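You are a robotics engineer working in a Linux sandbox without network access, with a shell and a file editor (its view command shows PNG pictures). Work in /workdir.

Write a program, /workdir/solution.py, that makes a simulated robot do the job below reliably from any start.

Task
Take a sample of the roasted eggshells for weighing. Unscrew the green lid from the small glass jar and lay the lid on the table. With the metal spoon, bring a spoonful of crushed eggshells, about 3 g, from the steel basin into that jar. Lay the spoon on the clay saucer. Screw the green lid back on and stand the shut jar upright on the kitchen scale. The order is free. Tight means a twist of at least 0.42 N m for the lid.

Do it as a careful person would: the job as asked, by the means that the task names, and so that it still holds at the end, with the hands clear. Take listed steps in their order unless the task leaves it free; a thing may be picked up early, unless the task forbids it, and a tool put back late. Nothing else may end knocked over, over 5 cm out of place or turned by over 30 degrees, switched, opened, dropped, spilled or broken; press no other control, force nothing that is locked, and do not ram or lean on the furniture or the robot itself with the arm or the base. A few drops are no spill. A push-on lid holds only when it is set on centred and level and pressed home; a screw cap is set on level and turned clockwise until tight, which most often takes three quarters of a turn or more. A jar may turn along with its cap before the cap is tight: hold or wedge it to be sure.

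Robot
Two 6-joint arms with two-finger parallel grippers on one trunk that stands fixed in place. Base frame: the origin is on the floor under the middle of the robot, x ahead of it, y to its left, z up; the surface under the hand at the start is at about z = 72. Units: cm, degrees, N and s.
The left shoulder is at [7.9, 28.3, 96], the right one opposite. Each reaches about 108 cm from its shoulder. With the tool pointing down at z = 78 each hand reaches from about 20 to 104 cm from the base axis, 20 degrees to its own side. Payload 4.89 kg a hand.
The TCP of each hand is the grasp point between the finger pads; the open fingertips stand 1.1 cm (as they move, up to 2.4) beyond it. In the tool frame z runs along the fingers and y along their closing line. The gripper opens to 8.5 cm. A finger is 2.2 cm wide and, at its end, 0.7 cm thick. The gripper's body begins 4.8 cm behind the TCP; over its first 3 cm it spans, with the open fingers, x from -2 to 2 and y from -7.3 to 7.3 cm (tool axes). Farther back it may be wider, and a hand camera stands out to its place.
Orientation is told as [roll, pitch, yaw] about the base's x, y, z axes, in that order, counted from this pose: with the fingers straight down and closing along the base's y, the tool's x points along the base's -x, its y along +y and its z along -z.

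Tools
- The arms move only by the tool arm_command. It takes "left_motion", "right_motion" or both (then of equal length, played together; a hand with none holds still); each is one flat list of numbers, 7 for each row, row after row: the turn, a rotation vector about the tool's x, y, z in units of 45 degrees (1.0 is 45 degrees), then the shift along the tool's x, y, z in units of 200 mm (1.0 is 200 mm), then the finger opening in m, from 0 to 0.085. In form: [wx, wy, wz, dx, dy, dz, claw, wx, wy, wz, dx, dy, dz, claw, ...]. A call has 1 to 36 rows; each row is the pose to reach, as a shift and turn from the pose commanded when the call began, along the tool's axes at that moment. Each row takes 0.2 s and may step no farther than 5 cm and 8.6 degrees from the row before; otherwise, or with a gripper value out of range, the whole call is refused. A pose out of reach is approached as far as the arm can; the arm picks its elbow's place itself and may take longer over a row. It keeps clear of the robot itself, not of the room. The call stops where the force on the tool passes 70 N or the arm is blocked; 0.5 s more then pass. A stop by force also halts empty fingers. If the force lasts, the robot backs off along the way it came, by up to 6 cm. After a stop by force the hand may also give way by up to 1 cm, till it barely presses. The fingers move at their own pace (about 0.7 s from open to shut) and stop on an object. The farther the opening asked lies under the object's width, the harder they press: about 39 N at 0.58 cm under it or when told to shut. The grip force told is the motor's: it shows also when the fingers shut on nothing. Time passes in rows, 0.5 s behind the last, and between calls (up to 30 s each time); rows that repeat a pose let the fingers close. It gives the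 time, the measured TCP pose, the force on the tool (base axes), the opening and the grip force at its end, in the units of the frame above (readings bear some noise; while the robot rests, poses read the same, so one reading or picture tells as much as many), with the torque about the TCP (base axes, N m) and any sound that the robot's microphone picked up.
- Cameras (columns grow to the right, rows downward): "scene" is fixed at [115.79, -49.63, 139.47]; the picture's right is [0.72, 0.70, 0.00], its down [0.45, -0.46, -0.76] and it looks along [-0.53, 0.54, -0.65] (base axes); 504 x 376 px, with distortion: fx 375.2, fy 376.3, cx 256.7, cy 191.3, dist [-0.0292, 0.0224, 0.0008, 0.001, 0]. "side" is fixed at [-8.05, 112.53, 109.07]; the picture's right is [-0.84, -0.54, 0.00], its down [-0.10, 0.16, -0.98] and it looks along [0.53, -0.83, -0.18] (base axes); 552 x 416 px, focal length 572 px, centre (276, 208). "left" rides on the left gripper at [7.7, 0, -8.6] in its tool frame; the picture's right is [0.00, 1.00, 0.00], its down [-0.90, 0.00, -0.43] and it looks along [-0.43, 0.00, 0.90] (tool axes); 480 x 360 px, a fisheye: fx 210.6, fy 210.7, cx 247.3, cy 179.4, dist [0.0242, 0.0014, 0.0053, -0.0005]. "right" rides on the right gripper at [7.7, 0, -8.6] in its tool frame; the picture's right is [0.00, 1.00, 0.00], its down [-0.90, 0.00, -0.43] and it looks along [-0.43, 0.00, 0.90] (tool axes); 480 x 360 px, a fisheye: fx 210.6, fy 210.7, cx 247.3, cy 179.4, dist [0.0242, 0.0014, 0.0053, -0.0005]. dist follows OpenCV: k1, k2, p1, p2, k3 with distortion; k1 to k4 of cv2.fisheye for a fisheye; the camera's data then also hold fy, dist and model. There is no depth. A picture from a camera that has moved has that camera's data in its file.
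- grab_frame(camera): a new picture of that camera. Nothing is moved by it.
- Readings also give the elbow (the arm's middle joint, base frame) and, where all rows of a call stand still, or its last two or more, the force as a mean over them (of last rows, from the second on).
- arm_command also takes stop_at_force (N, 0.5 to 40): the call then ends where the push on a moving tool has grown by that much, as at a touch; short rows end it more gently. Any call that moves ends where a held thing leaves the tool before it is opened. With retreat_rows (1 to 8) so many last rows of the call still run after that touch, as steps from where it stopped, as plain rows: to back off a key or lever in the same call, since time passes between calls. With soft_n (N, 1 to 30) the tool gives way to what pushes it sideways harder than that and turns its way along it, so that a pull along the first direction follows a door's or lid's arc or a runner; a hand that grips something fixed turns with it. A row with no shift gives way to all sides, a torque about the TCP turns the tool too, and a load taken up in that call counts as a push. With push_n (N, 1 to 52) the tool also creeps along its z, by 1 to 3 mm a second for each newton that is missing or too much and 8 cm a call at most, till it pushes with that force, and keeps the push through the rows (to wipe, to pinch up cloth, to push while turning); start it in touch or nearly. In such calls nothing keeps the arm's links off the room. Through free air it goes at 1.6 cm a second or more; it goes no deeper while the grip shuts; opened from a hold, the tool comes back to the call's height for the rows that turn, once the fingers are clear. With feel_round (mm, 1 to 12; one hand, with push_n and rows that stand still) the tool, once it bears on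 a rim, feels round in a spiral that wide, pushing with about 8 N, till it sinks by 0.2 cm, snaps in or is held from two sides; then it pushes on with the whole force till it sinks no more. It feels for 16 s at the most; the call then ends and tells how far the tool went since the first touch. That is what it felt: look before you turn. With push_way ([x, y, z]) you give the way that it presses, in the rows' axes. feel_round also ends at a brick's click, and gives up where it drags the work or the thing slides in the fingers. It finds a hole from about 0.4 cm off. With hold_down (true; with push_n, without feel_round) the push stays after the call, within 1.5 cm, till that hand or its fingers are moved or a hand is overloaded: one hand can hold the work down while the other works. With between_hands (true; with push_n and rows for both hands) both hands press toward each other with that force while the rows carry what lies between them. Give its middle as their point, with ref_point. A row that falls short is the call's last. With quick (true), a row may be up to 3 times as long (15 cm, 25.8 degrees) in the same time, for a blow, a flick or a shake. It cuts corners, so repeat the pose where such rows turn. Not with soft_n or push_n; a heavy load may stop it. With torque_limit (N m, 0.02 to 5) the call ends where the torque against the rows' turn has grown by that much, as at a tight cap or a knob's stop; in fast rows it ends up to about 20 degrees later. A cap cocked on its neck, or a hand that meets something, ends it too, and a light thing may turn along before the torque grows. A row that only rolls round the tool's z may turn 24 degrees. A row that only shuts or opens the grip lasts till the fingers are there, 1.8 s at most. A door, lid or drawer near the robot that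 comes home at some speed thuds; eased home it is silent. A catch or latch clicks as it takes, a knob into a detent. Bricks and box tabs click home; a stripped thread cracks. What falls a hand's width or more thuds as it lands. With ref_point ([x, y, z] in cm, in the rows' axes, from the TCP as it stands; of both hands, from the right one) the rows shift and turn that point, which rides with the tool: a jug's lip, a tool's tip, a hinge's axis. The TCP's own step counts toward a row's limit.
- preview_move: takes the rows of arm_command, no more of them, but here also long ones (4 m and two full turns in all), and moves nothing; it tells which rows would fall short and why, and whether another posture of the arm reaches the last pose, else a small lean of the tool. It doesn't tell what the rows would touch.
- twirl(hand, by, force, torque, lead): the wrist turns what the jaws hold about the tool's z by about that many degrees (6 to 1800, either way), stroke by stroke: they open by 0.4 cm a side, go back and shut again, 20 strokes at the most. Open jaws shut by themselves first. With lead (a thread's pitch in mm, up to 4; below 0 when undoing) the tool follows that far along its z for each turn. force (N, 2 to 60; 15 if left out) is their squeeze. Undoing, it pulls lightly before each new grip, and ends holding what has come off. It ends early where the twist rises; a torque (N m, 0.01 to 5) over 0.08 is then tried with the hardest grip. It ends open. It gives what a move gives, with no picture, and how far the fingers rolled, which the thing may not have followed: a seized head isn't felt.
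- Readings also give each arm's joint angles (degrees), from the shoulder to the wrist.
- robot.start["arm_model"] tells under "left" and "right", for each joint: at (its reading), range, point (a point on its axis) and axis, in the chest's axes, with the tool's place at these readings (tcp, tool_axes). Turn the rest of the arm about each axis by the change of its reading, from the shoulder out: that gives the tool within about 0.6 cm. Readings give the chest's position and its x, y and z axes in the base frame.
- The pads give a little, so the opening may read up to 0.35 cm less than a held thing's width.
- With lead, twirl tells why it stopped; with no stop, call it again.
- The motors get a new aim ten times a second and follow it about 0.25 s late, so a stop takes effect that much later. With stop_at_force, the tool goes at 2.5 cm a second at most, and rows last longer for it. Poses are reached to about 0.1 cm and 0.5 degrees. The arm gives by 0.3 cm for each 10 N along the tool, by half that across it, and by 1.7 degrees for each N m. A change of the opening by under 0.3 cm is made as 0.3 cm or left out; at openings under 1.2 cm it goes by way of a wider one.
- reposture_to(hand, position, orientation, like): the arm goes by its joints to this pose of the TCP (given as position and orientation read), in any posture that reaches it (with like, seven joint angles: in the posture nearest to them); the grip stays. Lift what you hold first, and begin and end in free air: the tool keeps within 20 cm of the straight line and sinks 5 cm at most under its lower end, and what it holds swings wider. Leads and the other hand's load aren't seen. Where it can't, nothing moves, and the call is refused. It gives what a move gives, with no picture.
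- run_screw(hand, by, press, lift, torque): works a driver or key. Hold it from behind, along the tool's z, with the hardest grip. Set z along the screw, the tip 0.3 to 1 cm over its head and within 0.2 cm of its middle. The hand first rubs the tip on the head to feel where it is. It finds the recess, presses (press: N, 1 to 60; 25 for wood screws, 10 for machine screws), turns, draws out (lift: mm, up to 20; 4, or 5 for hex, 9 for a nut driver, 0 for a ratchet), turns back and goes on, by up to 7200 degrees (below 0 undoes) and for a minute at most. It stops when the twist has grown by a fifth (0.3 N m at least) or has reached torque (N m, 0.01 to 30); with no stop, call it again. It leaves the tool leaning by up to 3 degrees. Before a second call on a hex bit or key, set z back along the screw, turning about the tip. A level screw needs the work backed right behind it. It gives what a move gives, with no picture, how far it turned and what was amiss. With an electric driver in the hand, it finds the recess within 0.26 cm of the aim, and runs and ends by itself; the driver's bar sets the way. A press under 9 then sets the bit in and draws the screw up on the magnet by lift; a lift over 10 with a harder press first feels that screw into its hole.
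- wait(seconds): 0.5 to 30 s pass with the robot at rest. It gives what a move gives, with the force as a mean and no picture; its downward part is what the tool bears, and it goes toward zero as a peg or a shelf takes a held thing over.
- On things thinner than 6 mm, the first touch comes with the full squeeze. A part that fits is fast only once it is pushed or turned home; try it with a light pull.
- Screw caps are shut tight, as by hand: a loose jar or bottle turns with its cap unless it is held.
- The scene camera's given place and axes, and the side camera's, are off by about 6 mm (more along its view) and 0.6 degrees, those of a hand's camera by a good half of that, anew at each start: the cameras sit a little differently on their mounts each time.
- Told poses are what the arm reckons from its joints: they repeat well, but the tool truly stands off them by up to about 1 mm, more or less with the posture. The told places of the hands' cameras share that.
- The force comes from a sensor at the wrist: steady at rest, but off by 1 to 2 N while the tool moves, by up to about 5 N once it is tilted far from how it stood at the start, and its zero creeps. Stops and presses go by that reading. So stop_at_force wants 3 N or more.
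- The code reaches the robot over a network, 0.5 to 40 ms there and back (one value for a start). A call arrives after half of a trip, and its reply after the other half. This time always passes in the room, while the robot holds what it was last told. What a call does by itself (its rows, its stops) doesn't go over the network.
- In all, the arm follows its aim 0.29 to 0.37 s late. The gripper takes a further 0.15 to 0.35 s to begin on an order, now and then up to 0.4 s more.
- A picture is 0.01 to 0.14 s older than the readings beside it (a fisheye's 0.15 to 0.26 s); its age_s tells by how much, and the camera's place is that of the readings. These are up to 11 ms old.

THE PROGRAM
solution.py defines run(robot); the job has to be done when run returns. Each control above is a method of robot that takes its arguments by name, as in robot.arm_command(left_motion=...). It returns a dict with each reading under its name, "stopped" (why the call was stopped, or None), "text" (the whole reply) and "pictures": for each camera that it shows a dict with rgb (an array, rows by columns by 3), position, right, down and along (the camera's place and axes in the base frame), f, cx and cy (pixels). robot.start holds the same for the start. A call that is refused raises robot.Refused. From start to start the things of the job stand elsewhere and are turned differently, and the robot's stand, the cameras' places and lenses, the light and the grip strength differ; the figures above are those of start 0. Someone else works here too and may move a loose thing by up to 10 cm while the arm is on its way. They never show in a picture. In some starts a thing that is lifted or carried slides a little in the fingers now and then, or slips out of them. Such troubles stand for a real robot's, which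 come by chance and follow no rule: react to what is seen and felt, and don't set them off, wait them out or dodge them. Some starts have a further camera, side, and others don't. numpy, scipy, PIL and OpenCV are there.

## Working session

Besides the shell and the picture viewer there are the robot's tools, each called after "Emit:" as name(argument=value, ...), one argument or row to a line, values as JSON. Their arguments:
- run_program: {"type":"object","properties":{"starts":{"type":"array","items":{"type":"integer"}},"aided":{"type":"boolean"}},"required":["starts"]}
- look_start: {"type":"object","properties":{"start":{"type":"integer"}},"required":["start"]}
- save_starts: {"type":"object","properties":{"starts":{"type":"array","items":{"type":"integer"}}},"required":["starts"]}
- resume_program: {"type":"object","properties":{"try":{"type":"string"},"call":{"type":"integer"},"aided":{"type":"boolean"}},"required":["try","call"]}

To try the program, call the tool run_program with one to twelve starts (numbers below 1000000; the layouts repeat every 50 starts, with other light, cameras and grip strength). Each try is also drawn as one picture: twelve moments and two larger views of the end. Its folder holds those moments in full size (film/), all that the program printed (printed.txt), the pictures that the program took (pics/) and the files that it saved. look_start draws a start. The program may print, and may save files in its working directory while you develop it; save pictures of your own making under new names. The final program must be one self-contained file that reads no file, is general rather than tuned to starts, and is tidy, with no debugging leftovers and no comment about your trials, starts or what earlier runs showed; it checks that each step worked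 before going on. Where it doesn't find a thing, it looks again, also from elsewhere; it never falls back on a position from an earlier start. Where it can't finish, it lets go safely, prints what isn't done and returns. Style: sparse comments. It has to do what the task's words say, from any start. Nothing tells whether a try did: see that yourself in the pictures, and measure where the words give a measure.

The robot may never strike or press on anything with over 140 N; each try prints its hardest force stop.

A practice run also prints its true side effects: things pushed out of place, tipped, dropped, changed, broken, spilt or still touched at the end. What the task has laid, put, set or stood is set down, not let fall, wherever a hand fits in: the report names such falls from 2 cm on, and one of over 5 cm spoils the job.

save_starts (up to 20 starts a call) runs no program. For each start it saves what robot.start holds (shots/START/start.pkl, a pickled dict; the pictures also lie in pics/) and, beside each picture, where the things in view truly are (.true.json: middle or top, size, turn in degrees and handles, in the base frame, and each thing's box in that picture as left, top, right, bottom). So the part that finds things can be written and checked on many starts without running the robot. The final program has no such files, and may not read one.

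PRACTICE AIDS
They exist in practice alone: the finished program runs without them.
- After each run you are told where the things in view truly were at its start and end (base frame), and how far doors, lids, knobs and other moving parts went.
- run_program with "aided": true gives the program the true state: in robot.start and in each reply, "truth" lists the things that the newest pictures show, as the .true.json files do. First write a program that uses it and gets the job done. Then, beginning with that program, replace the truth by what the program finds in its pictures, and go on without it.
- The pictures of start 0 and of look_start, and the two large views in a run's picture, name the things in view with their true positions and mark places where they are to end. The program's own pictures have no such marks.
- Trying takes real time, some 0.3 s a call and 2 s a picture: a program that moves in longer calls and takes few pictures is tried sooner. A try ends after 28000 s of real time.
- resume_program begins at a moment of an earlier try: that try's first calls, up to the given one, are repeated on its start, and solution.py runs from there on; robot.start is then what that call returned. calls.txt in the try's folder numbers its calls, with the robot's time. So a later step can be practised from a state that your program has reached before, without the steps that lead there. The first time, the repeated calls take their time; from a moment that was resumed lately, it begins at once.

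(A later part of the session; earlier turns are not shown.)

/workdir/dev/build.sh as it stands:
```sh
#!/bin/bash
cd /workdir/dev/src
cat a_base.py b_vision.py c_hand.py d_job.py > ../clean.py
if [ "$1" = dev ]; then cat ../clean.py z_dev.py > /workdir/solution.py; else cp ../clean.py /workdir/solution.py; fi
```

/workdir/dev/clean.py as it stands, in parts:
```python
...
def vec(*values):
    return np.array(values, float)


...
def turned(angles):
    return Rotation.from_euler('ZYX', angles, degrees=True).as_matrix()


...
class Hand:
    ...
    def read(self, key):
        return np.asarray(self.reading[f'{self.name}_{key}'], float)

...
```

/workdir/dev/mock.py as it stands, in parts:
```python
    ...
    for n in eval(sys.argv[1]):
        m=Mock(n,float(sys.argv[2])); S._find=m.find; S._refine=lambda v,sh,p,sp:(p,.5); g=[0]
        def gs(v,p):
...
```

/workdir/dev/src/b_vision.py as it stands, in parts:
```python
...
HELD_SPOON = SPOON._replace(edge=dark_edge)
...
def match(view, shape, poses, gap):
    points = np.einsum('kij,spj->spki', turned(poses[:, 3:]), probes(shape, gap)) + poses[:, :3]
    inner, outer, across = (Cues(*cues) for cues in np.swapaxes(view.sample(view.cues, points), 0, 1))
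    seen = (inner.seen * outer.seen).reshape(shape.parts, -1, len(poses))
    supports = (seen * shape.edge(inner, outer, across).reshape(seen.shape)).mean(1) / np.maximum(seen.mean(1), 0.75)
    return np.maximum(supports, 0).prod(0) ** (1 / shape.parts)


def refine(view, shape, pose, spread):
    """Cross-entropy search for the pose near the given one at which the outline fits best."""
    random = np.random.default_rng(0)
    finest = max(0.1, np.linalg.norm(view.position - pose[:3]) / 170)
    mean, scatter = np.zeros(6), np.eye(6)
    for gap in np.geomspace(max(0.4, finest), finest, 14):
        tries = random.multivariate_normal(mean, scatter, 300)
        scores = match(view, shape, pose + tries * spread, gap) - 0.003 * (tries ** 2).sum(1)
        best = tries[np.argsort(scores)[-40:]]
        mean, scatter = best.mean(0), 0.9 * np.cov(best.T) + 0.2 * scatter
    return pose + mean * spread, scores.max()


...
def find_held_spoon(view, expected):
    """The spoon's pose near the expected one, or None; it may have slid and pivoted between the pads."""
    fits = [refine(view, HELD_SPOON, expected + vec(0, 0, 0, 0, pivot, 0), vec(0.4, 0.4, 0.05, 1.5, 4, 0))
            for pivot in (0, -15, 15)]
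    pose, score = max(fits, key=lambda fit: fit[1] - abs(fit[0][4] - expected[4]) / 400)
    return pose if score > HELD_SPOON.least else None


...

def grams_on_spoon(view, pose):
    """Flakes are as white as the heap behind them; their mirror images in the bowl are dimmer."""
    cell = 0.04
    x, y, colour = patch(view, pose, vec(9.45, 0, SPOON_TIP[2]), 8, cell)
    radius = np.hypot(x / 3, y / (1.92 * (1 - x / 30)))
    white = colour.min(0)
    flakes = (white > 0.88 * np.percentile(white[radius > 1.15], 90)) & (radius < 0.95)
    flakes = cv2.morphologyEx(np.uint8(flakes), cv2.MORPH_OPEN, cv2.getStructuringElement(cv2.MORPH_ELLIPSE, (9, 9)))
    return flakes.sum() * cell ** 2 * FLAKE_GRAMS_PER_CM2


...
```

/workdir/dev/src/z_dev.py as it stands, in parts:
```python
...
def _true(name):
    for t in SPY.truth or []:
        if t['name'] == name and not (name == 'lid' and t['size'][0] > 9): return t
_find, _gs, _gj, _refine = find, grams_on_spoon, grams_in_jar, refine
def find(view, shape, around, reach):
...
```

```bash
cd /workdir/dev; sed -i 's|expected\[4\]) / 400|expected[4]) / 200|' src/b_vision.py; python3 vh.py 009_start4/{a,b}{0,2,3,4} 009_start38/{a,b}{0,2,3,4} 009_start17/{a,b}0 | cut -c1-110
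python3 - <<'EOF'
p='/workdir/dev/src/z_dev.py'; s=open(p).read()
s=s.replace("_refine = find, grams_on_spoon, grams_in_jar, refine","_held = find, grams_on_spoon, grams_in_jar, find_held_spoon")
a=s.index("def refine("); b=s.index("def grams_on_spoon")
s=s[:a]+'''def find_held_spoon(view, pose):
    r = _held(view, pose); t = _true('spoon'); t = t and (t['centre'], t['yaw'], t['tilt'])
    if r is None: print('    HELD none', t)
    else: print('    HELD', r, 'change', r-pose, 'score %.2f' % match(view, HELD_SPOON, r[None], .1)[0], 'mid', r[:3]+turned(r[3:])@vec(3,0,.9), t)
    return r
'''+s[b:]
open(p,'w').write(s)
EOF
sed -i 's|S._refine=lambda v,sh,p,sp:(p,.5)|S._held=lambda v,p:p|' mock.py; ./build.sh dev; python3 mock.py 'range(40)' 0.003 | cut -c1-400
```

```text
009_start4/a0 NONE
009_start4/a2 dip -4 chg [ 0.2  -0.03  0.    1.05  3.46  0.  ] score 0.27 mid err [ 0.25 -0.04 -0.34] tilt 8 g
009_start4/a3 dip -4 chg [  0.15   0.01   0.04   0.16 -17.79   0.  ] score 0.39 mid err [-0.12 -0.13  0.  ] ti
009_start4/a4 dip -4 chg [  0.21   0.01   0.02   0.36 -18.1    0.  ] score 0.41 mid err [-0.14 -0.18  0.08] ti
009_start4/b0 dip -0 chg [ 0.25  0.03 -0.01 -0.08  1.66  0.  ] score 0.38 mid err [ 0.24 -0.05 -0.02] tilt 0 g
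009_start4/b2 dip -4 chg [ 0.05 -0.1   0.02  0.84 -4.07  0.  ] score 0.36 mid err [-0.08 -0.18  0.05] tilt 8 g
009_start4/b3 dip -4 chg [  0.19   0.02   0.02   0.19 -18.01   0.  ] score 0.39 mid err [-0.08 -0.16  0.04] ti
009_start4/b4 dip -4 chg [  0.22   0.02   0.02   0.35 -17.77   0.  ] score 0.41 mid err [-0.11 -0.16  0.04] ti
009_start38/a0 dip 0 chg [ 0.29 -0.05  0.01  0.7  -3.13  0.  ] score 0.41 mid err [ 0.22 -0.09  0.17] tilt 1 g
009_start38/a2 dip -4 chg [0.25 0.01 0.01 0.01 2.95 0.  ] score 0.31 mid err [ 0.32  0.03 -0.4 ] tilt 9 g 1.34
009_start38/a3 dip -4 chg [  0.68   0.22   0.02   1.4  -19.97   0.  ] score 0.42 mid err [0.29 0.01 0.11] tilt
009_start38/a4 dip -4 chg [  0.43   0.18   0.02   1.32 -21.51   0.  ] score 0.43 mid err [-0.03 -0.05  0.18] t
009_start38/b0 dip -0 chg [ 0.25 -0.07  0.01  0.71 -2.7   0.  ] score 0.42 mid err [ 0.15 -0.03  0.15] tilt 1 
009_start38/b2 dip -4 chg [ 0.29 -0.    0.01  0.99 -7.26  0.  ] score 0.45 mid err [ 0.05 -0.04  0.12] tilt 9 
009_start38/b3 dip -4 chg [  0.67   0.25   0.     1.38 -20.23   0.  ] score 0.43 mid err [0.27 0.03 0.02] tilt
009_start38/b4 dip -4 chg [ 0.32  0.   -0.    1.51 -0.39  0.  ] score 0.34 mid err [ 0.41  0.05 -0.83] tilt 21
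009_start17/a0 dip 0 chg [ 0.01 -0.22 -0.    1.45  9.76  0.  ] score 0.30 mid err [ 0.18 -0.14 -0.46] tilt 3 g
009_start17/b0 dip 0 chg [ 0.07 -0.11 -0.    0.51  2.17  0.  ] score 0.34 mid err [ 0.22 -0.11 -0.08] tilt 3 g
0 t 417 calls 388 pics 55 ['Trying to find the things: the right arm stopped: blocked.', 'Trying to steady the jar: the right arm stopped: blocked.', 'Trying to steady the jar: the jar has moved.', 'Trying to screw the lid on: the left arm stopped: blocked.', 'Trying to screw the lid on: the left arm stopped: blocked.', 'Trying to lay the spoon on the saucer: the left arm stopped: blocked.', 'Done
1 t 534 calls 475 pics 68 ['Trying to take the lid off: the left arm stopped: blocked.', 'Trying to spoon the sample into the jar: the fingers missed the spoon.', 'Trying to screw the lid on: the lid does not sit home.', 'Trying to screw the lid on: the left arm stopped: blocked.', 'Done.']
2 t 332 calls 326 pics 51 ['Trying to spoon the sample into the jar: the left arm stopped: blocked.', 'Trying to stand the jar on the scale: the right arm stopped: blocked.', 'Trying to lay the spoon on the saucer: the left arm stopped: blocked.', 'Done.']
3 t 294 calls 289 pics 44 ['Trying to find the things: the left arm stopped: blocked.', 'Trying to spoon the sample into the jar: the left arm stopped: blocked.', 'Done.']
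4 t 426 calls 365 pics 61 ['Trying to spoon the sample into the jar: no spoonful of the right size was got.', 'Freeing the hands: the left arm stopped: blocked.', 'Trying to lay the spoon on the saucer: the right arm stopped: blocked.', 'Done.']
5 t 366 calls 366 pics 57 ['Trying to find the things: the left arm stopped: blocked.', 'Trying to find the things: the right arm stopped: blocked.', 'Trying to spoon the sample into the jar: the left arm stopped: blocked.', 'Freeing the hands: the left arm stopped: blocked.', 'Trying to stand the jar on the scale: the fingers missed the jar.', 'Trying to lay the spoon on the saucer: the left arm 
6 t 361 calls 341 pics 51 ['Trying to spoon the sample into the jar: the left arm stopped: blocked.', 'Trying to stand the jar on the scale: the right arm stopped: blocked.', 'Trying to lay the spoon on the saucer: the left arm stopped: blocked.', 'Freeing the hands: the left arm stopped: blocked.', 'Trying to lay the spoon on the saucer: the left arm stopped: blocked.', 'Done.']
7 t 346 calls 328 pics 61 ['Done.']
8 t 349 calls 322 pics 50 ['Trying to lay the spoon on the saucer: the left arm stopped: blocked.', 'Done.']
9 t 306 calls 298 pics 50 ['Trying to spoon the sample into the jar: the left arm stopped: blocked.', 'Done.']
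10 t 287 calls 260 pics 40 ['Done.']
11 t 310 calls 301 pics 51 ['Trying to spoon the sample into the jar: the left arm stopped: blocked.', 'Done.']
12 t 397 calls 374 pics 64 ['Trying to find the things: the right arm stopped: blocked.', 'Trying to steady the jar: the right arm stopped: blocked.', 'Trying to take the lid off: the left arm stopped: blocked.', 'Trying to stand the jar on the scale: the right arm stopped: blocked.', 'Done.']
13 t 347 calls 346 pics 50 ['Trying to find the things: the right arm stopped: blocked.', 'Trying to steady the jar: the left arm stopped: blocked.', 'Trying to spoon the sample into the jar: the left arm stopped: blocked.', 'Trying to spoon the sample into the jar: the left arm stopped: blocked.', 'Trying to stand the jar on the scale: the right arm stopped: blocked.', 'Trying to stand the jar on
14 t 385 calls 374 pics 57 ['Trying to take the lid off: the left arm stopped: blocked.', 'Trying to take the lid off: the lid is not to be seen.', 'Trying to spoon the sample into the jar: the left arm stopped: blocked.', 'Trying to screw the lid on: the left arm stopped: blocked.', 'Done.']
15 t 320 calls 313 pics 51 ['Trying to screw the lid on: the left arm stopped: blocked.', 'Trying to stand the jar on the scale: the right arm stopped: blocked.', 'Done.']
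16 t 319 calls 301 pics 44 ['Trying to steady the jar: the jar has moved.', 'Trying to spoon the sample into the jar: the left arm stopped: blocked.', 'Trying to spoon the sample into the jar: the left arm stopped: blocked.', 'Done.']
17 t 413 calls 379 pics 63 ['Trying to make room beside the basin: the left arm stopped: blocked.', 'Trying to take the lid off: the left arm stopped: blocked.', 'Trying to take the lid off: the left arm stopped: blocked.', 'Trying to spoon the sample into the jar: the left arm stopped: blocked.', 'Done.']Traceback (most recent call last):
  File "/workdir/dev/mock.py", line 71, in <module>
    with contextlib.redirect_stdout(out): S.run(m)
                                          ~~~~~^^^
  File "/workdir/solution.py", line 989, in run
    JOB.left.travel(vec(50, 20, 100), -90, 0); JOB.right.travel(at(JOB.pan - vec(9, 0, 0), 92), 0, 0, height=98); JOB.right.look()
    ~~~~~~~~~~~~~~~^^^^^^^^^^^^^^^^^^^^^^^^^^
  File "/workdir/solution.py", line 367, in travel
    self.follow(through(self.route(self.goal(place, yaw, pitch), height), step=3.0 if self.load else 4.0))
    ~~~~~~~~~~~^^^^^^^^^^^^^^^^^^^^^^^^^^^^^^^^^^^^^^^^^^^^^^^^^^^^^^^^^^^^^^^^^^^^^^^^^^^^^^^^^^^^^^^^^^^
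  File "/workdir/solution.py", line 351, in follow
    raise Setback(f'the {self.name} arm stopped: {reason}')
solution.Setback: the left arm stopped: blocked
```

Emit:
run_program(
  starts=[3,25,11,31,2,34],
  aided=true,
)

```text
start 3: the program ran to its end; ended at 446 s after 322 calls; force stops 0; side effects: none; picture: runs/011_start3/film.png
truly, at the start (base frame, cm): sample jar middle [45.2, -4.1, 77.4], turned -110.0 degrees; spoon middle [46.8, 43.8, 72.9], turned 45.0 degrees; steel basin middle [80.0, 30.0, 77.3], turned -90.0 degrees; plant saucer middle [38.5, -22.4, 73.4], turned -107.0 degrees; kitchen scale pan top [73.3, -26.5, 73.8], turned -88.0 degrees; big vinegar bottle middle [83.1, 59.3, 91.3], turned -46.0 degrees; kitchen scale tare button middle [63.1, -32.3, 73.9], slid to -0.0 (shut 0.0, open 0.2); kitchen scale middle [71.5, -26.5, 72.9], turned -88.0 degrees; lid middle [96.5, -30.0, 88.4], turned -105.0 degrees; funnel middle [92.1, 33.6, 84.3], turned -115.0 degrees; hand scoop middle [71.5, -43.5, 74.1], turned -4.0 degrees; small batch jar middle [96.5, -30.0, 80.4], turned -105.0 degrees; measuring jug middle [70.0, -60.0, 79.2], turned -110.0 degrees; blue canister cap middle [80.8, 7.6, 90.7], turned -87.0 degrees; plastic canister middle [81.2, 0.0, 81.9], turned -87.0 degrees; wooden spoon middle [95.0, -42.0, 72.8], turned 0.0 degrees
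truly, at the end (base frame, cm): sample jar middle [58.6, 17.8, 77.4], turned -106.0 degrees; spoon middle [51.0, 41.1, 72.9], turned 75.0 degrees; steel basin middle [80.0, 30.0, 77.3], turned -90.0 degrees; plant saucer middle [38.5, -22.4, 73.4], turned -107.0 degrees; kitchen scale pan top [73.3, -26.5, 73.8], turned -88.0 degrees; kitchen scale tare button middle [63.1, -32.3, 73.9], slid to -0.0 (shut 0.0, open 0.2); kitchen scale middle [71.5, -26.5, 72.9], turned -88.0 degrees; hand scoop middle [71.5, -43.5, 74.1], turned -4.0 degrees; lid middle [43.3, 13.2, 72.7], turned -63.0 degrees; plastic canister middle [81.2, 0.0, 81.9], turned -87.0 degrees; lid middle [96.5, -30.0, 88.4], turned -105.0 degrees; blue canister cap middle [80.8, 7.6, 90.7], turned -87.0 degrees; small batch jar middle [96.5, -30.0, 80.4], turned -105.0 degrees; measuring jug middle [70.0, -60.0, 79.2], turned -110.0 degrees; wooden spoon middle [95.0, -42.0, 72.8], turned 0.0 degrees
truly, parts that move: kitchen scale tare button slides from 0 (shut) to 2 (open) mm: -0 at the start, -0 to -0 on the way, -0 at the end
manded pose now lies on the row's line, as far along as the tool got"]
308 shut_jar>set_lid_on t 420.6 l [58.14, 17.69, 85.03] [-0.2, 0.0, -44.9] F [-0.5, 0.1, 0.4] Tz -0.01 w 7.03 38.9 !! ["left joints allow a turn about the tool's z of: [140.0, -200.0]"]
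Trying to screw the lid on: the lid does not go over the neck.
310 free_hands>lay_lid t 424.9 l [43.01, 13.2, 75.32] [-0.1, 0.2, 15.0] F [0.0, 0.0, 0.4] Tz 0.01 w 7.03 38.8 !! ["left joints allow a turn about the tool's z of: [210.0, -130.0]"]
311 free_hands>lay_lid t 427.1 l [43.03, 13.22, 73.64] [0.0, 0.2, 15.0] F [-0.9, 0.2, 1.2] Tz 0.03 w 7.03 38.9 !! ["left joints allow a turn about the tool's z of: [210.0, -130.0]", "stopped in row 8 (left hand): the force on the tool changed by as much as was asked; the commanded pose now lies on the row's line, as far along as the tool got"]
312 free_hands>lay_lid t 428.3 l [43.03, 13.22, 73.64] [0.0, 0.2, 15.0] F [-0.3, -0.1, 0.8] Tz 0.04 w 8.51 0.1 !! ["left joints allow a turn about the tool's z of: [210.0, -130.0]"]
313 free_hands t 430.0 l [43.04, 13.22, 88.13] [-0.1, 0.2, 15.0] F [-1.2, 0.1, 0.1] Tz 0.03 w 8.51 0.1 !! ["left joints allow a turn about the tool's z of: [210.0, -130.0]"]
314 free_hands t 430.8 l [43.05, 13.22, 88.11] [0.0, 0.2, 15.0] F [-0.7, 0.2, 0.2] Tz 0.02 w 8.51 0.0 !! ["left joints allow a turn about the tool's z of: [210.0, -130.0]"]
315 let_go_of_jar t 432.0 r [58.55, 16.41, 77.38] [0.6, -60.0, 89.6] F [1.1, -0.8, -1.0] Tz 0.09 w 8.51 0.0 !! ["right joints allow a turn about the tool's z of: [220.0, -120.0]"]
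316 let_go_of_jar t 433.9 r [58.53, 12.91, 77.38] [0.6, -60.0, 89.6] F [1.7, -0.6, -1.4] Tz 0.16 w 8.51 0.1 !! ["right joints allow a turn about the tool's z of: [230.0, -120.0]"]
317 let_go_of_jar t 435.7 r [58.62, 12.88, 93.83] [0.7, -59.9, 89.5] F [1.5, -0.2, -1.5] Tz 0.14 w 8.51 0.1 !! ["right joints allow a turn about the tool's z of: [230.0, -120.0]"]
318  t 436.7 l [43.02, 13.24, 94.06] [0.0, 0.2, 15.0] F [-0.4, 0.0, 0.3] Tz 0.01 w 8.51 0.1 !! ["left joints allow a turn about the tool's z of: [210.0, -130.0]"]
Not done: screw the lid on; stand the jar on the scale; lay the spoon on the saucer.
319  t 440.6 l [50.0, 20.02, 99.94] [-0.3, -0.2, -89.9] F [-0.8, 0.3, 0.3] Tz 0.02 w 8.51 0.1 !! ["left joints allow a turn about the tool's z of: [90.0, -250.0]"]
320  t 444.8 r [64.32, -26.0, 91.85] [0.0, 0.3, -0.1] F [0.7, 0.4, -0.1] Tz 0.0 w 8.51 0.0 !! ["right joints allow a turn about the tool's z of: [170.0, -170.0]"]
322  PIC

start 25: the program crashed; ended at 400 s after 295 calls; force stops 0; side effects: none; picture: runs/011_start25/film.png
truly, at the start (base frame, cm): sample jar middle [37.0, -4.8, 77.4], turned 137.0 degrees; spoon middle [37.6, 37.1, 72.9], turned -142.0 degrees; steel basin middle [80.0, 30.0, 77.3], turned -90.0 degrees; plant saucer middle [56.2, -6.4, 73.4], turned -160.0 degrees; kitchen scale pan top [73.3, -26.5, 73.8], turned -88.0 degrees; funnel middle [92.1, 33.6, 84.3], turned -115.0 degrees; kitchen scale tare button middle [63.1, -32.3, 73.9], slid to -0.0 (shut 0.0, open 0.2); white bottle cap middle [83.1, 59.3, 109.9], turned -46.0 degrees; lid middle [37.0, -4.8, 82.4], turned 137.0 degrees; blue canister cap middle [80.8, 7.6, 90.7], turned -87.0 degrees; big vinegar bottle middle [83.1, 59.3, 91.3], turned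 -46.0 degrees; kitchen scale middle [71.5, -26.5, 72.9], turned -88.0 degrees; plastic canister middle [81.2, 0.0, 81.9], turned -87.0 degrees; hand scoop middle [71.5, -43.5, 74.1], turned -4.0 degrees; lid middle [96.5, -30.0, 88.4], turned -105.0 degrees
truly, at the end (base frame, cm): sample jar middle [55.7, 25.6, 77.4], turned 151.0 degrees; spoon middle [50.6, 45.3, 72.9], turned 75.0 degrees; steel basin middle [80.0, 30.0, 77.3], turned -90.0 degrees; plant saucer middle [56.2, -6.4, 73.4], turned -160.0 degrees; kitchen scale pan top [73.3, -26.5, 73.8], turned -88.0 degrees; kitchen scale tare button middle [63.1, -32.3, 73.9], slid to -0.0 (shut 0.0, open 0.2); kitchen scale middle [71.5, -26.5, 72.9], turned -88.0 degrees; hand scoop middle [71.5, -43.5, 74.1], turned -4.0 degrees; lid middle [54.9, 16.3, 72.7], turned -133.0 degrees; plastic canister middle [81.4, -4.7, 81.9], turned -92.0 degrees; lid middle [96.5, -30.0, 88.4], turned -105.0 degrees; measuring jug middle [70.0, -60.0, 79.2], turned -110.0 degrees; blue canister cap middle [81.7, 2.9, 90.7], turned -92.0 degrees; small batch jar middle [96.5, -30.0, 80.4], turned -105.0 degrees; wooden spoon middle [95.0, -42.0, 72.8], turned 0.0 degrees
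truly, parts that move: kitchen scale tare button slides from 0 (shut) to 2 (open) mm: -0 at the start, -0 to -0 on the way, -0 at the end
0, 0.2] F [0.0, -1.1, 0.2] Tz -0.07 w 8.53 0.1 !! ["left joints allow a turn about the tool's z of: [150.0, -190.0]"]
287 open_jar>search PIC
    FIND lid None TRUE [54.9 19.7 75.6] yaw -172.0 tilt 96
288 open_jar>search PREVIEW left hand would fall short: row 6, 7 (row 6: the arm would meet the other arm; short by 4.5 cm and 0.0 degrees; no clear posture reaches the
Trying to screw the lid on: the lid is not to be seen.
290 free_hands t 387.0 l [48.05, 47.95, 98.0] [0.1, 20.1, 0.2] F [-0.1, -1.1, 0.2] Tz -0.06 w 8.53 0.1 !! ["left joints allow a turn about the tool's z of: [150.0, -190.0]"]
291 let_go_of_jar t 388.0 r [55.28, 23.11, 77.42] [-0.5, -60.0, 89.2] F [0.5, 0.4, 0.9] Tz -0.03 w 8.53 0.0 !! ["right joints allow a turn about the tool's z of: [210.0, -130.0]"]
292 let_go_of_jar t 389.9 r [55.14, 19.64, 77.4] [-0.6, -60.0, 89.3] F [0.0, 0.9, 1.6] Tz 0.0 w 8.53 0.1 !! ["right joints allow a turn about the tool's z of: [210.0, -130.0]"]
293 let_go_of_jar t 391.7 r [55.08, 19.56, 93.89] [-0.6, -60.0, 89.3] F [0.3, 0.6, 2.1] Tz 0.03 w 8.53 0.1 !! ["right joints allow a turn about the tool's z of: [210.0, -130.0]"]
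Not done: screw the lid on; stand the jar on the scale; lay the spoon on the saucer.
294  t 395.3 l [50.1, 19.97, 99.98] [-0.2, 0.0, -90.0] F [-0.5, 0.6, -0.4] Tz -0.01 w 8.53 0.0 !! ["left joints allow a turn about the tool's z of: [90.0, -250.0]"]
295  t 399.6 r [62.9, -27.34, 91.78] [0.4, -0.3, -1.3] F [0.2, -0.3, 0.1] Tz 0.02 w 8.53 0.1 !! ["right joints allow a turn about the tool's z of: [170.0, -170.0]"]
Traceback (most recent call last):
  File "solution.py", line 989, in run
    JOB.left.travel(vec(50, 20, 100), -90, 0); JOB.right.travel(at(JOB.pan - vec(9, 0, 0), 92), 0, 0, height=98); JOB.right.look()
                                               ~~~~~~~~~~~~~~~~^^^^^^^^^^^^^^^^^^^^^^^^^^^^^^^^^^^^^^^^^^^^^^^^^
  File "solution.py", line 367, in travel
    self.follow(through(self.route(self.goal(place, yaw, pitch), height), step=3.0 if self.load else 4.0))
    ~~~~~~~~~~~^^^^^^^^^^^^^^^^^^^^^^^^^^^^^^^^^^^^^^^^^^^^^^^^^^^^^^^^^^^^^^^^^^^^^^^^^^^^^^^^^^^^^^^^^^^
  File "solution.py", line 351, in follow
    raise Setback(f'the {self.name} arm stopped: {reason}')
<run_path>.Setback: the right arm stopped: it fell short

start 11: the program ran to its end; ended at 376 s after 277 calls; force stops 0; side effects: none; picture: runs/011_start11/film.png
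truly, at the start (base frame, cm): sample jar middle [56.4, -8.0, 77.4], turned -138.0 degrees; spoon middle [37.8, 31.0, 72.9], turned 139.0 degrees; steel basin middle [80.0, 25.0, 77.3], turned -90.0 degrees; plant saucer middle [37.5, -12.9, 73.4], turned -23.0 degrees; kitchen scale pan top [73.3, -31.5, 73.8], turned -88.0 degrees; lid middle [56.4, -8.0, 82.4], turned -138.0 degrees; blue canister cap middle [80.8, 2.6, 90.7], turned -87.0 degrees; kitchen scale tare button middle [63.1, -37.3, 73.9], slid to -0.0 (shut 0.0, open 0.2); kitchen scale middle [71.5, -31.5, 72.9], turned -88.0 degrees; funnel middle [92.1, 28.6, 84.3], turned -115.0 degrees; plastic canister middle [81.2, -5.0, 81.9], turned -87.0 degrees; white bottle cap middle [83.1, 54.3, 109.9], turned -46.0 degrees; hand scoop middle [71.5, -48.5, 74.1], turned -4.0 degrees
truly, at the end (base frame, cm): sample jar middle [73.3, -31.4, 79.2], turned -138.0 degrees; spoon middle [34.4, -12.1, 74.6], turned -15.0 degrees; steel basin middle [80.0, 25.0, 77.3], turned -90.0 degrees; plant saucer middle [37.5, -12.9, 73.4], turned -23.0 degrees; kitchen scale pan top [73.3, -31.5, 73.8], turned -88.0 degrees; lid middle [73.3, -31.4, 84.2], turned -48.0 degrees; kitchen scale tare button middle [63.1, -37.3, 73.9], slid to -0.0 (shut 0.0, open 0.2); kitchen scale middle [71.5, -31.5, 72.9], turned -88.0 degrees; hand scoop middle [71.5, -48.5, 74.1], turned -4.0 degrees; plastic canister middle [81.2, -5.0, 81.9], turned -87.0 degrees; lid middle [96.5, -35.0, 88.4], turned -105.0 degrees; small batch jar middle [96.5, -35.0, 80.4], turned -105.0 degrees; measuring jug middle [70.0, -65.0, 79.2], turned -110.0 degrees; blue canister cap middle [80.8, 2.6, 90.7], turned -87.0 degrees; wooden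 spoon middle [95.0, -47.0, 72.8], turned 0.0 degrees
truly, parts that move: kitchen scale tare button slides from 0 (shut) to 2 (open) mm: -0 at the start, -0 to -0 on the way, -0 at the end
5 -12.9  73.4] yaw -23.0 tilt 0 ERR [-0.3  -0.01]
258 put_spoon_away t 352.7 l [33.49, -11.94, 87.48] [0.1, 22.9, 164.9] F [-0.7, 0.5, -0.5] Tz -0.03 w 0.75 30.0 !! ["left joints allow a turn about the tool's z of: [30.0, -310.0]"]
260 put_spoon_away PIC
    FIND plant saucer [ 37.57 -12.69  72.  ] yaw 0.0 score 0.39 z 71.76 TRUE [ 37.5 -12.9  73.4] yaw -23.0 tilt 0 ERR [0.07 0.21]
262 put_spoon_away t 355.1 l [33.84, -11.72, 80.45] [0.1, 22.9, 164.9] F [-0.6, -0.6, -0.3] Tz 0.04 w 0.75 30.0 !! ["left joints allow a turn about the tool's z of: [30.0, -310.0]"]
264 put_spoon_away PIC
    FIND plant saucer [ 37.69 -12.93  72.  ] yaw 0.0 score 0.47 z 71.61 TRUE [ 37.5 -12.9  73.4] yaw -23.0 tilt 0 ERR [ 0.19 -0.03]
266 put_spoon_away>lay_spoon t 357.2 l [33.94, -11.97, 78.49] [0.1, 22.9, 164.9] F [-0.9, -0.4, -0.8] Tz 0.05 w 0.75 29.8 !! ["left joints allow a turn about the tool's z of: [30.0, -310.0]"]
267 put_spoon_away>lay_spoon t 359.6 l [34.0, -11.95, 76.54] [0.1, 22.9, 164.9] F [0.0, -0.6, 0.7] Tz 0.04 w 0.75 30.4 !! ["left joints allow a turn about the tool's z of: [30.0, -310.0]", "stopped in row 9 (left hand): the force on the tool changed by as much as was asked; the commanded pose now lies on the row's line, as far along as the tool got"]
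268 put_spoon_away>lay_spoon t 360.9 l [34.0, -11.95, 76.54] [0.1, 22.8, 164.9] F [-0.3, -0.2, 0.2] Tz 0.02 w 2.41 0.1 !! ["left joints allow a turn about the tool's z of: [30.0, -310.0]"]
269 put_spoon_away>lay_spoon t 362.2 l [33.98, -11.93, 80.51] [0.1, 22.8, 164.9] F [-0.7, -0.2, -0.7] Tz 0.0 w 2.41 0.2 !! ["left joints allow a turn about the tool's z of: [30.0, -310.0]"]
270 put_spoon_away>lay_spoon t 364.1 l [33.98, -11.98, 88.1] [0.3, 23.1, 165.0] F [-1.1, 0.3, -0.7] Tz -0.03 w 8.48 0.0 !! ["left joints allow a turn about the tool's z of: [30.0, -310.0]"]
272 put_spoon_away PIC
    FIND spoon [ 31.5  -11.43  73.7 ] yaw 344.7 score 0.33 z 73.70 TRUE [ 31.5  -11.32  74.6 ] yaw -15.0 tilt 8 ERR [-0.01 -0.1 ]
273  t 367.0 l [34.02, -12.0, 94.11] [0.3, 23.0, 165.0] F [-0.9, -0.2, -0.8] Tz 0.01 w 8.48 0.1 !! ["left joints allow a turn about the tool's z of: [30.0, -310.0]"]
Done.
274  t 371.1 l [49.97, 20.07, 99.9] [-0.3, -0.1, -89.8] F [0.2, -0.9, 0.0] Tz 0.01 w 8.48 0.0 !! ["left joints allow a turn about the tool's z of: [90.0, -250.0]"]
275  t 374.5 r [64.18, -31.41, 92.04] [0.1, 0.1, -0.2] F [0.0, -0.8, -0.1] Tz 0.01 w 8.52 0.0 !! ["right joints allow a turn about the tool's z of: [170.0, -170.0]"]
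277  PIC

start 31: the program ran to its end; ended at 497 s after 368 calls; force stops 0; side effects: none; picture: runs/011_start31/film.png
truly, at the start (base frame, cm): sample jar middle [57.3, -4.7, 77.4], turned -13.0 degrees; spoon middle [40.0, 41.4, 72.9], turned 7.0 degrees; steel basin middle [80.0, 30.0, 77.3], turned -90.0 degrees; plant saucer middle [37.4, -24.5, 73.4], turned -8.0 degrees; kitchen scale pan top [73.3, -26.5, 73.8], turned -88.0 degrees; blue canister cap middle [80.8, 7.6, 90.7], turned -87.0 degrees; lid middle [57.3, -4.7, 82.4], turned -13.0 degrees; kitchen scale tare button middle [63.1, -32.3, 73.9], slid to -0.0 (shut 0.0, open 0.2); kitchen scale middle [71.5, -26.5, 72.9], turned -88.0 degrees; funnel middle [92.1, 33.6, 84.3], turned -115.0 degrees; hand scoop middle [71.5, -43.5, 74.1], turned -4.0 degrees; plastic canister middle [81.2, 0.0, 81.9], turned -87.0 degrees; white bottle cap middle [83.1, 59.3, 109.9], turned -46.0 degrees; lid middle [96.5, -30.0, 88.4], turned -105.0 degrees; big vinegar bottle middle [83.1, 59.3, 91.3], turned -46.0 degrees; measuring jug middle [70.0, -60.0, 79.2], turned -110.0 degrees
truly, at the end (base frame, cm): sample jar middle [57.9, 17.3, 77.4], turned -9.0 degrees; spoon middle [51.0, 40.8, 72.9], turned 75.0 degrees; steel basin middle [80.0, 30.0, 77.3], turned -90.0 degrees; plant saucer middle [37.4, -24.5, 73.4], turned -8.0 degrees; kitchen scale pan top [73.3, -26.5, 73.8], turned -88.0 degrees; kitchen scale tare button middle [63.1, -32.3, 73.9], slid to -0.0 (shut 0.0, open 0.2); kitchen scale middle [71.5, -26.5, 72.9], turned -88.0 degrees; hand scoop middle [71.5, -43.5, 74.1], turned -4.0 degrees; lid middle [42.7, 13.0, 72.7], turned 50.0 degrees; plastic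 canister middle [81.2, 0.0, 81.9], turned -87.0 degrees; lid middle [96.5, -30.0, 88.4], turned -105.0 degrees; blue canister cap middle [80.8, 7.6, 90.7], turned -87.0 degrees; small batch jar middle [96.5, -30.0, 80.4], turned -105.0 degrees; measuring jug middle [70.0, -60.0, 79.2], turned -110.0 degrees; wooden spoon middle [95.0, -42.0, 72.8], turned 0.0 degrees
truly, parts that move: kitchen scale tare button slides from 0 (shut) to 2 (open) mm: -0 at the start, -0 to -0 on the way, -0 at the end
es on the row's line, as far along as the tool got"]
354 shut_jar>set_lid_on t 472.4 l [57.55, 17.49, 85.03] [0.0, -0.1, -44.8] F [-0.3, 0.3, -1.0] Tz -0.04 w 7.16 29.6 !! ["left joints allow a turn about the tool's z of: [140.0, -200.0]"]
Trying to screw the lid on: the lid does not go over the neck.
356 free_hands>lay_lid t 476.6 l [42.47, 12.97, 75.29] [0.1, 0.3, 14.8] F [-0.7, -0.6, -0.7] Tz -0.03 w 7.16 29.5 !! ["left joints allow a turn about the tool's z of: [210.0, -130.0]"]
357 free_hands>lay_lid t 478.6 l [42.43, 12.96, 73.85] [0.0, -0.2, 15.3] F [-0.7, 0.4, -0.3] Tz -0.02 w 7.16 30.1 !! ["left joints allow a turn about the tool's z of: [210.0, -130.0]", "stopped in row 8 (left hand): the force on the tool changed by as much as was asked; the commanded pose now lies on the row's line, as far along as the tool got"]
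358 free_hands>lay_lid t 479.8 l [42.43, 12.96, 73.85] [0.0, -0.2, 15.3] F [-0.7, 0.5, -0.9] Tz -0.03 w 8.51 0.1 !! ["left joints allow a turn about the tool's z of: [210.0, -130.0]"]
359 free_hands t 481.4 l [42.42, 13.07, 88.1] [-0.1, -0.2, 15.3] F [-0.4, 0.4, -1.2] Tz -0.03 w 8.51 0.0 !! ["left joints allow a turn about the tool's z of: [210.0, -130.0]"]
360 free_hands t 482.2 l [42.44, 13.02, 88.08] [0.0, -0.1, 15.3] F [-0.6, 0.3, -0.9] Tz -0.03 w 8.51 0.1 !! ["left joints allow a turn about the tool's z of: [210.0, -130.0]"]
361 let_go_of_jar t 483.4 r [57.96, 15.95, 77.58] [0.3, -60.1, 89.8] F [2.2, 2.0, -2.3] Tz 0.3 w 8.51 0.0 !! ["right joints allow a turn about the tool's z of: [220.0, -120.0]"]
362 let_go_of_jar t 485.2 r [57.95, 12.47, 77.6] [0.3, -60.1, 89.7] F [1.9, 2.5, -2.2] Tz 0.26 w 8.51 0.0 !! ["right joints allow a turn about the tool's z of: [230.0, -120.0]"]
363 let_go_of_jar t 487.0 r [57.96, 12.47, 94.13] [0.3, -60.1, 89.8] F [2.1, 2.1, -2.5] Tz 0.26 w 8.51 0.0 !! ["right joints allow a turn about the tool's z of: [230.0, -120.0]"]
364  t 488.0 l [42.38, 13.0, 94.15] [-0.1, -0.2, 15.3] F [-0.3, 0.0, -1.4] Tz -0.03 w 8.51 0.1 !! ["left joints allow a turn about the tool's z of: [210.0, -130.0]"]
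Not done: screw the lid on; stand the jar on the scale; lay the spoon on the saucer.
365  t 491.8 l [50.05, 19.99, 100.0] [-0.3, -0.2, -89.9] F [-0.7, 0.1, -0.9] Tz -0.02 w 8.51 0.0 !! ["left joints allow a turn about the tool's z of: [90.0, -250.0]"]
366  t 496.0 r [63.25, -26.27, 92.07] [0.0, 0.3, 0.2] F [-0.3, 0.0, -0.1] Tz 0.03 w 8.51 0.0 !! ["right joints allow a turn about the tool's z of: [170.0, -170.0]"]
368  PIC

start 2: the program ran to its end; ended at 531 s after 375 calls; force stops 0; side effects: none; picture: runs/011_start2/film.png
truly, at the start (base frame, cm): sample jar middle [58.0, 5.0, 77.4], turned -90.0 degrees; spoon middle [52.2, 21.3, 72.9], turned -58.0 degrees; steel basin middle [80.0, 30.0, 77.3], turned -90.0 degrees; plant saucer middle [48.2, -11.6, 73.4], turned 135.0 degrees; kitchen scale pan top [73.3, -26.5, 73.8], turned -88.0 degrees; lid middle [58.0, 5.0, 82.4], turned -90.0 degrees; kitchen scale tare button middle [63.1, -32.3, 73.9], slid to -0.0 (shut 0.0, open 0.2); white bottle cap middle [83.1, 59.3, 109.9], turned -46.0 degrees; kitchen scale middle [71.5, -26.5, 72.9], turned -88.0 degrees; funnel middle [92.1, 33.6, 84.3], turned -115.0 degrees; blue canister cap middle [80.8, 7.6, 90.7], turned -87.0 degrees; plastic canister middle [81.2, 0.0, 81.9], turned -87.0 degrees; big vinegar bottle middle [83.1, 59.3, 91.3], turned -46.0 degrees; hand scoop middle [71.5, -43.5, 74.1], turned -4.0 degrees; lid middle [96.5, -30.0, 88.4], turned -105.0 degrees
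truly, at the end (base frame, cm): sample jar middle [73.6, -26.2, 79.2], turned -91.0 degrees; spoon middle [44.8, -11.1, 74.6], turned -7.0 degrees; steel basin middle [80.0, 30.0, 77.3], turned -90.0 degrees; plant saucer middle [48.2, -11.6, 73.4], turned 135.0 degrees; kitchen scale pan top [73.3, -26.5, 73.8], turned -88.0 degrees; lid middle [73.6, -26.2, 84.2], turned 3.0 degrees; kitchen scale tare button middle [63.1, -32.3, 73.9], slid to -0.0 (shut 0.0, open 0.2); kitchen scale middle [71.5, -26.5, 72.9], turned -88.0 degrees; hand scoop middle [71.5, -43.5, 74.1], turned -4.0 degrees; plastic canister middle [81.2, 0.0, 81.9], turned -87.0 degrees; lid middle [96.5, -30.0, 88.4], turned -105.0 degrees; small batch jar middle [96.5, -30.0, 80.4], turned -105.0 degrees; blue canister cap middle [80.8, 7.6, 90.7], turned -87.0 degrees; measuring jug middle [70.0, -60.0, 79.2], turned -110.0 degrees; wooden spoon middle [95.0, -42.0, 72.8], turned 0.0 degrees
truly, parts that move: kitchen scale tare button slides from 0 (shut) to 2 (open) mm: -0 at the start, -0 to -0 on the way, -0 at the end
a turn about the tool's z of: [60.0, -280.0]"]
356 put_spoon_away t 508.1 l [45.15, -11.61, 87.69] [0.3, 23.0, 173.5] F [-1.2, 1.4, -0.4] Tz -0.05 w 0.76 37.1 !! ["left joints allow a turn about the tool's z of: [30.0, -310.0]"]
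358 put_spoon_away PIC
    FIND plant saucer [ 48.3  -11.35  72.  ] yaw 0.0 score 0.42 z 72.51 TRUE [ 48.2 -11.6  73.4] yaw 135.0 tilt 0 ERR [0.1  0.25]
360 put_spoon_away t 510.5 l [44.5, -10.91, 80.55] [-0.2, 23.1, 173.3] F [-1.0, 1.3, -0.5] Tz -0.05 w 0.76 37.3 !! ["left joints allow a turn about the tool's z of: [30.0, -310.0]"]
362 put_spoon_away PIC
    FIND plant saucer [ 48.21 -11.49  72.  ] yaw 0.0 score 0.52 z 72.69 TRUE [ 48.2 -11.6  73.4] yaw 135.0 tilt 0 ERR [0.01 0.11]
364 put_spoon_away>lay_spoon t 512.6 l [44.41, -11.06, 78.51] [-0.2, 23.1, 173.3] F [-0.9, 1.2, -0.4] Tz -0.04 w 0.76 37.5 !! ["left joints allow a turn about the tool's z of: [30.0, -310.0]"]
365 put_spoon_away>lay_spoon t 515.0 l [44.41, -11.07, 76.61] [-0.2, 23.2, 173.3] F [-1.0, 1.1, 1.1] Tz -0.03 w 0.76 36.9 !! ["left joints allow a turn about the tool's z of: [30.0, -310.0]", "stopped in row 10 (left hand): the force on the tool changed by as much as was asked; the commanded pose now lies on the row's line, as far along as the tool got"]
366 put_spoon_away>lay_spoon t 516.3 l [44.41, -11.06, 76.6] [-0.2, 23.2, 173.3] F [-1.1, 1.1, 0.3] Tz -0.02 w 2.4 0.1 !! ["left joints allow a turn about the tool's z of: [30.0, -310.0]"]
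367 put_spoon_away>lay_spoon t 517.6 l [44.38, -11.05, 80.57] [-0.2, 23.2, 173.3] F [-0.8, 1.4, -1.0] Tz -0.09 w 2.4 0.1 !! ["left joints allow a turn about the tool's z of: [30.0, -310.0]"]
368 put_spoon_away>lay_spoon t 519.5 l [44.41, -11.04, 88.1] [-0.2, 23.2, 173.3] F [-1.5, 1.2, -0.8] Tz -0.08 w 8.52 0.1 !! ["left joints allow a turn about the tool's z of: [30.0, -310.0]"]
370 put_spoon_away PIC
    FIND spoon [ 41.89 -10.57  73.7 ] yaw 355.1 score 0.41 z 73.70 TRUE [ 41.82 -10.73  74.6 ] yaw -7.0 tilt 9 ERR [0.06 0.16]
371  t 522.5 l [44.41, -11.03, 94.05] [-0.2, 23.2, 173.2] F [-0.8, 1.3, -0.7] Tz -0.07 w 8.52 0.1 !! ["left joints allow a turn about the tool's z of: [30.0, -310.0]"]
Done.
372  t 526.4 l [49.89, 20.04, 100.04] [0.2, 0.1, -89.8] F [-0.2, 0.0, -0.4] Tz 0.0 w 8.52 0.1 !! ["left joints allow a turn about the tool's z of: [90.0, -250.0]"]
373  t 530.0 r [64.59, -26.32, 91.94] [-0.1, 0.0, 0.0] F [0.4, -0.5, 0.2] Tz 0.02 w 8.52 0.1 !! ["right joints allow a turn about the tool's z of: [170.0, -170.0]"]
375  PIC

start 34: the program ran to its end; ended at 164 s after 143 calls; force stops 0; side effects: none; picture: runs/011_start34/film.png
truly, at the start (base frame, cm): sample jar middle [44.5, -1.5, 77.4], turned 141.0 degrees; spoon middle [28.7, 26.5, 72.9], turned -80.0 degrees; steel basin middle [75.0, 35.0, 77.3], turned -90.0 degrees; plant saucer middle [33.4, -22.7, 73.4], turned 152.0 degrees; kitchen scale pan top [68.3, -21.5, 73.8], turned -88.0 degrees; blue canister cap middle [75.8, 12.6, 90.7], turned -87.0 degrees; funnel middle [87.1, 38.6, 84.3], turned -115.0 degrees; lid middle [44.5, -1.5, 82.4], turned 141.0 degrees; kitchen scale tare button middle [58.1, -27.3, 73.9], slid to -0.0 (shut 0.0, open 0.2); kitchen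 scale middle [66.5, -21.5, 72.9], turned -88.0 degrees; plastic canister middle [76.2, 5.0, 81.9], turned -87.0 degrees; hand scoop middle [66.5, -38.5, 74.1], turned -4.0 degrees; lid middle [91.5, -25.0, 88.4], turned -105.0 degrees; white bottle cap middle [78.1, 64.3, 109.9], turned -46.0 degrees; big vinegar bottle middle [78.1, 64.3, 91.3], turned -46.0 degrees; small batch jar middle [91.5, -25.0, 80.4], turned -105.0 degrees
truly, at the end (base frame, cm): sample jar middle [53.7, 22.2, 77.4], turned 141.0 degrees; spoon middle [28.7, 26.5, 72.9], turned -80.0 degrees; steel basin middle [75.0, 35.0, 77.3], turned -90.0 degrees; plant saucer middle [33.4, -22.7, 73.4], turned 152.0 degrees; kitchen scale pan top [68.3, -21.5, 73.8], turned -88.0 degrees; kitchen scale tare button middle [58.1, -27.3, 73.9], slid to -0.0 (shut 0.0, open 0.2); kitchen scale middle [66.5, -21.5, 72.9], turned -88.0 degrees; hand scoop middle [66.5, -38.5, 74.1], turned -4.0 degrees; blue canister cap middle [75.8, 12.6, 90.7], turned -87.0 degrees; lid middle [40.5, 12.9, 72.7], turned -144.0 degrees; plastic canister middle [76.2, 5.0, 81.9], turned -87.0 degrees; lid middle [91.5, -25.0, 88.4], turned -105.0 degrees; small batch jar middle [91.5, -25.0, 80.4], turned -105.0 degrees; measuring jug middle [65.0, -55.0, 79.2], turned -110.0 degrees; wooden spoon middle [90.0, -37.0, 72.8], turned 0.0 degrees; funnel middle [87.1, 38.6, 84.3], turned -115.0 degrees
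truly, parts that move: kitchen scale tare button slides from 0 (shut) to 2 (open) mm: -0 at the start, -0 to -0 on the way, -0 at the end
on_stance PREVIEW left hand would fall short: row 4 (row 4: the arm would meet the robot's body; short by 7.6 cm and 0.0 degrees; no clear posture reaches the
128 take_spoon>spoon_stance PREVIEW left hand would fall short: row 5 (row 5: the arm would meet the robot's body; short by 7.6 cm and 0.0 degrees; no clear posture reaches the
Trying to spoon the sample into the jar: the spoon is out of reach.
130 free_hands t 146.5 l [40.71, 12.85, 88.1] [0.1, 0.0, 35.2] F [0.6, 0.6, -0.5] Tz -0.01 w 8.53 0.0 !! ["left joints allow a turn about the tool's z of: [230.0, -110.0]"]
131 take_spoon>spoon_stance PREVIEW left hand would fall short: row 3, 4 (row 3: the arm would meet the robot's body; short by 1.6 cm and 5.0 degrees; another posture of the ar
132 take_spoon>spoon_stance PREVIEW left hand would fall short: row 4 (row 4: the arm would meet the robot's body; short by 7.6 cm and 0.0 degrees; no clear posture reaches the
133 take_spoon>spoon_stance PREVIEW left hand would fall short: row 5 (row 5: the arm would meet the robot's body; short by 7.6 cm and 0.0 degrees; no clear posture reaches the
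Trying to spoon the sample into the jar: the spoon is out of reach.
135 free_hands t 148.5 l [40.71, 12.85, 88.1] [0.1, 0.0, 35.2] F [0.1, 0.3, -0.5] Tz -0.01 w 8.53 0.1 !! ["left joints allow a turn about the tool's z of: [230.0, -110.0]"]
136 let_go_of_jar t 149.6 r [53.73, 21.08, 77.43] [0.0, -60.0, 90.0] F [0.4, -0.2, 0.4] Tz 0.1 w 8.53 0.0 !! ["right joints allow a turn about the tool's z of: [210.0, -130.0]"]
137 let_go_of_jar t 151.4 r [53.76, 17.53, 77.45] [0.0, -60.0, 90.0] F [0.2, 0.5, 0.1] Tz 0.07 w 8.53 0.1 !! ["right joints allow a turn about the tool's z of: [220.0, -130.0]"]
138 let_go_of_jar t 153.3 r [53.7, 17.6, 93.91] [0.1, -59.9, 89.9] F [0.3, 0.1, 0.1] Tz 0.08 w 8.53 0.1 !! ["right joints allow a turn about the tool's z of: [220.0, -130.0]"]
139  t 154.4 l [40.66, 12.82, 94.12] [0.1, -0.1, 35.2] F [-0.1, 0.6, -0.2] Tz -0.03 w 8.53 0.1 !! ["left joints allow a turn about the tool's z of: [230.0, -110.0]"]
Not done: spoon the sample into the jar; screw the lid on; stand the jar on the scale; lay the spoon on the saucer.
140  t 158.8 l [50.0, 20.01, 99.99] [0.0, -0.1, -90.0] F [0.1, -0.1, -0.3] Tz -0.01 w 8.53 0.1 !! ["left joints allow a turn about the tool's z of: [90.0, -250.0]"]
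141  t 163.1 r [58.83, -21.63, 91.88] [0.1, 0.0, 0.1] F [0.0, 0.1, 0.1] Tz 0.02 w 8.53 0.0 !! ["right joints allow a turn about the tool's z of: [160.0, -180.0]"]
143  PIC
```

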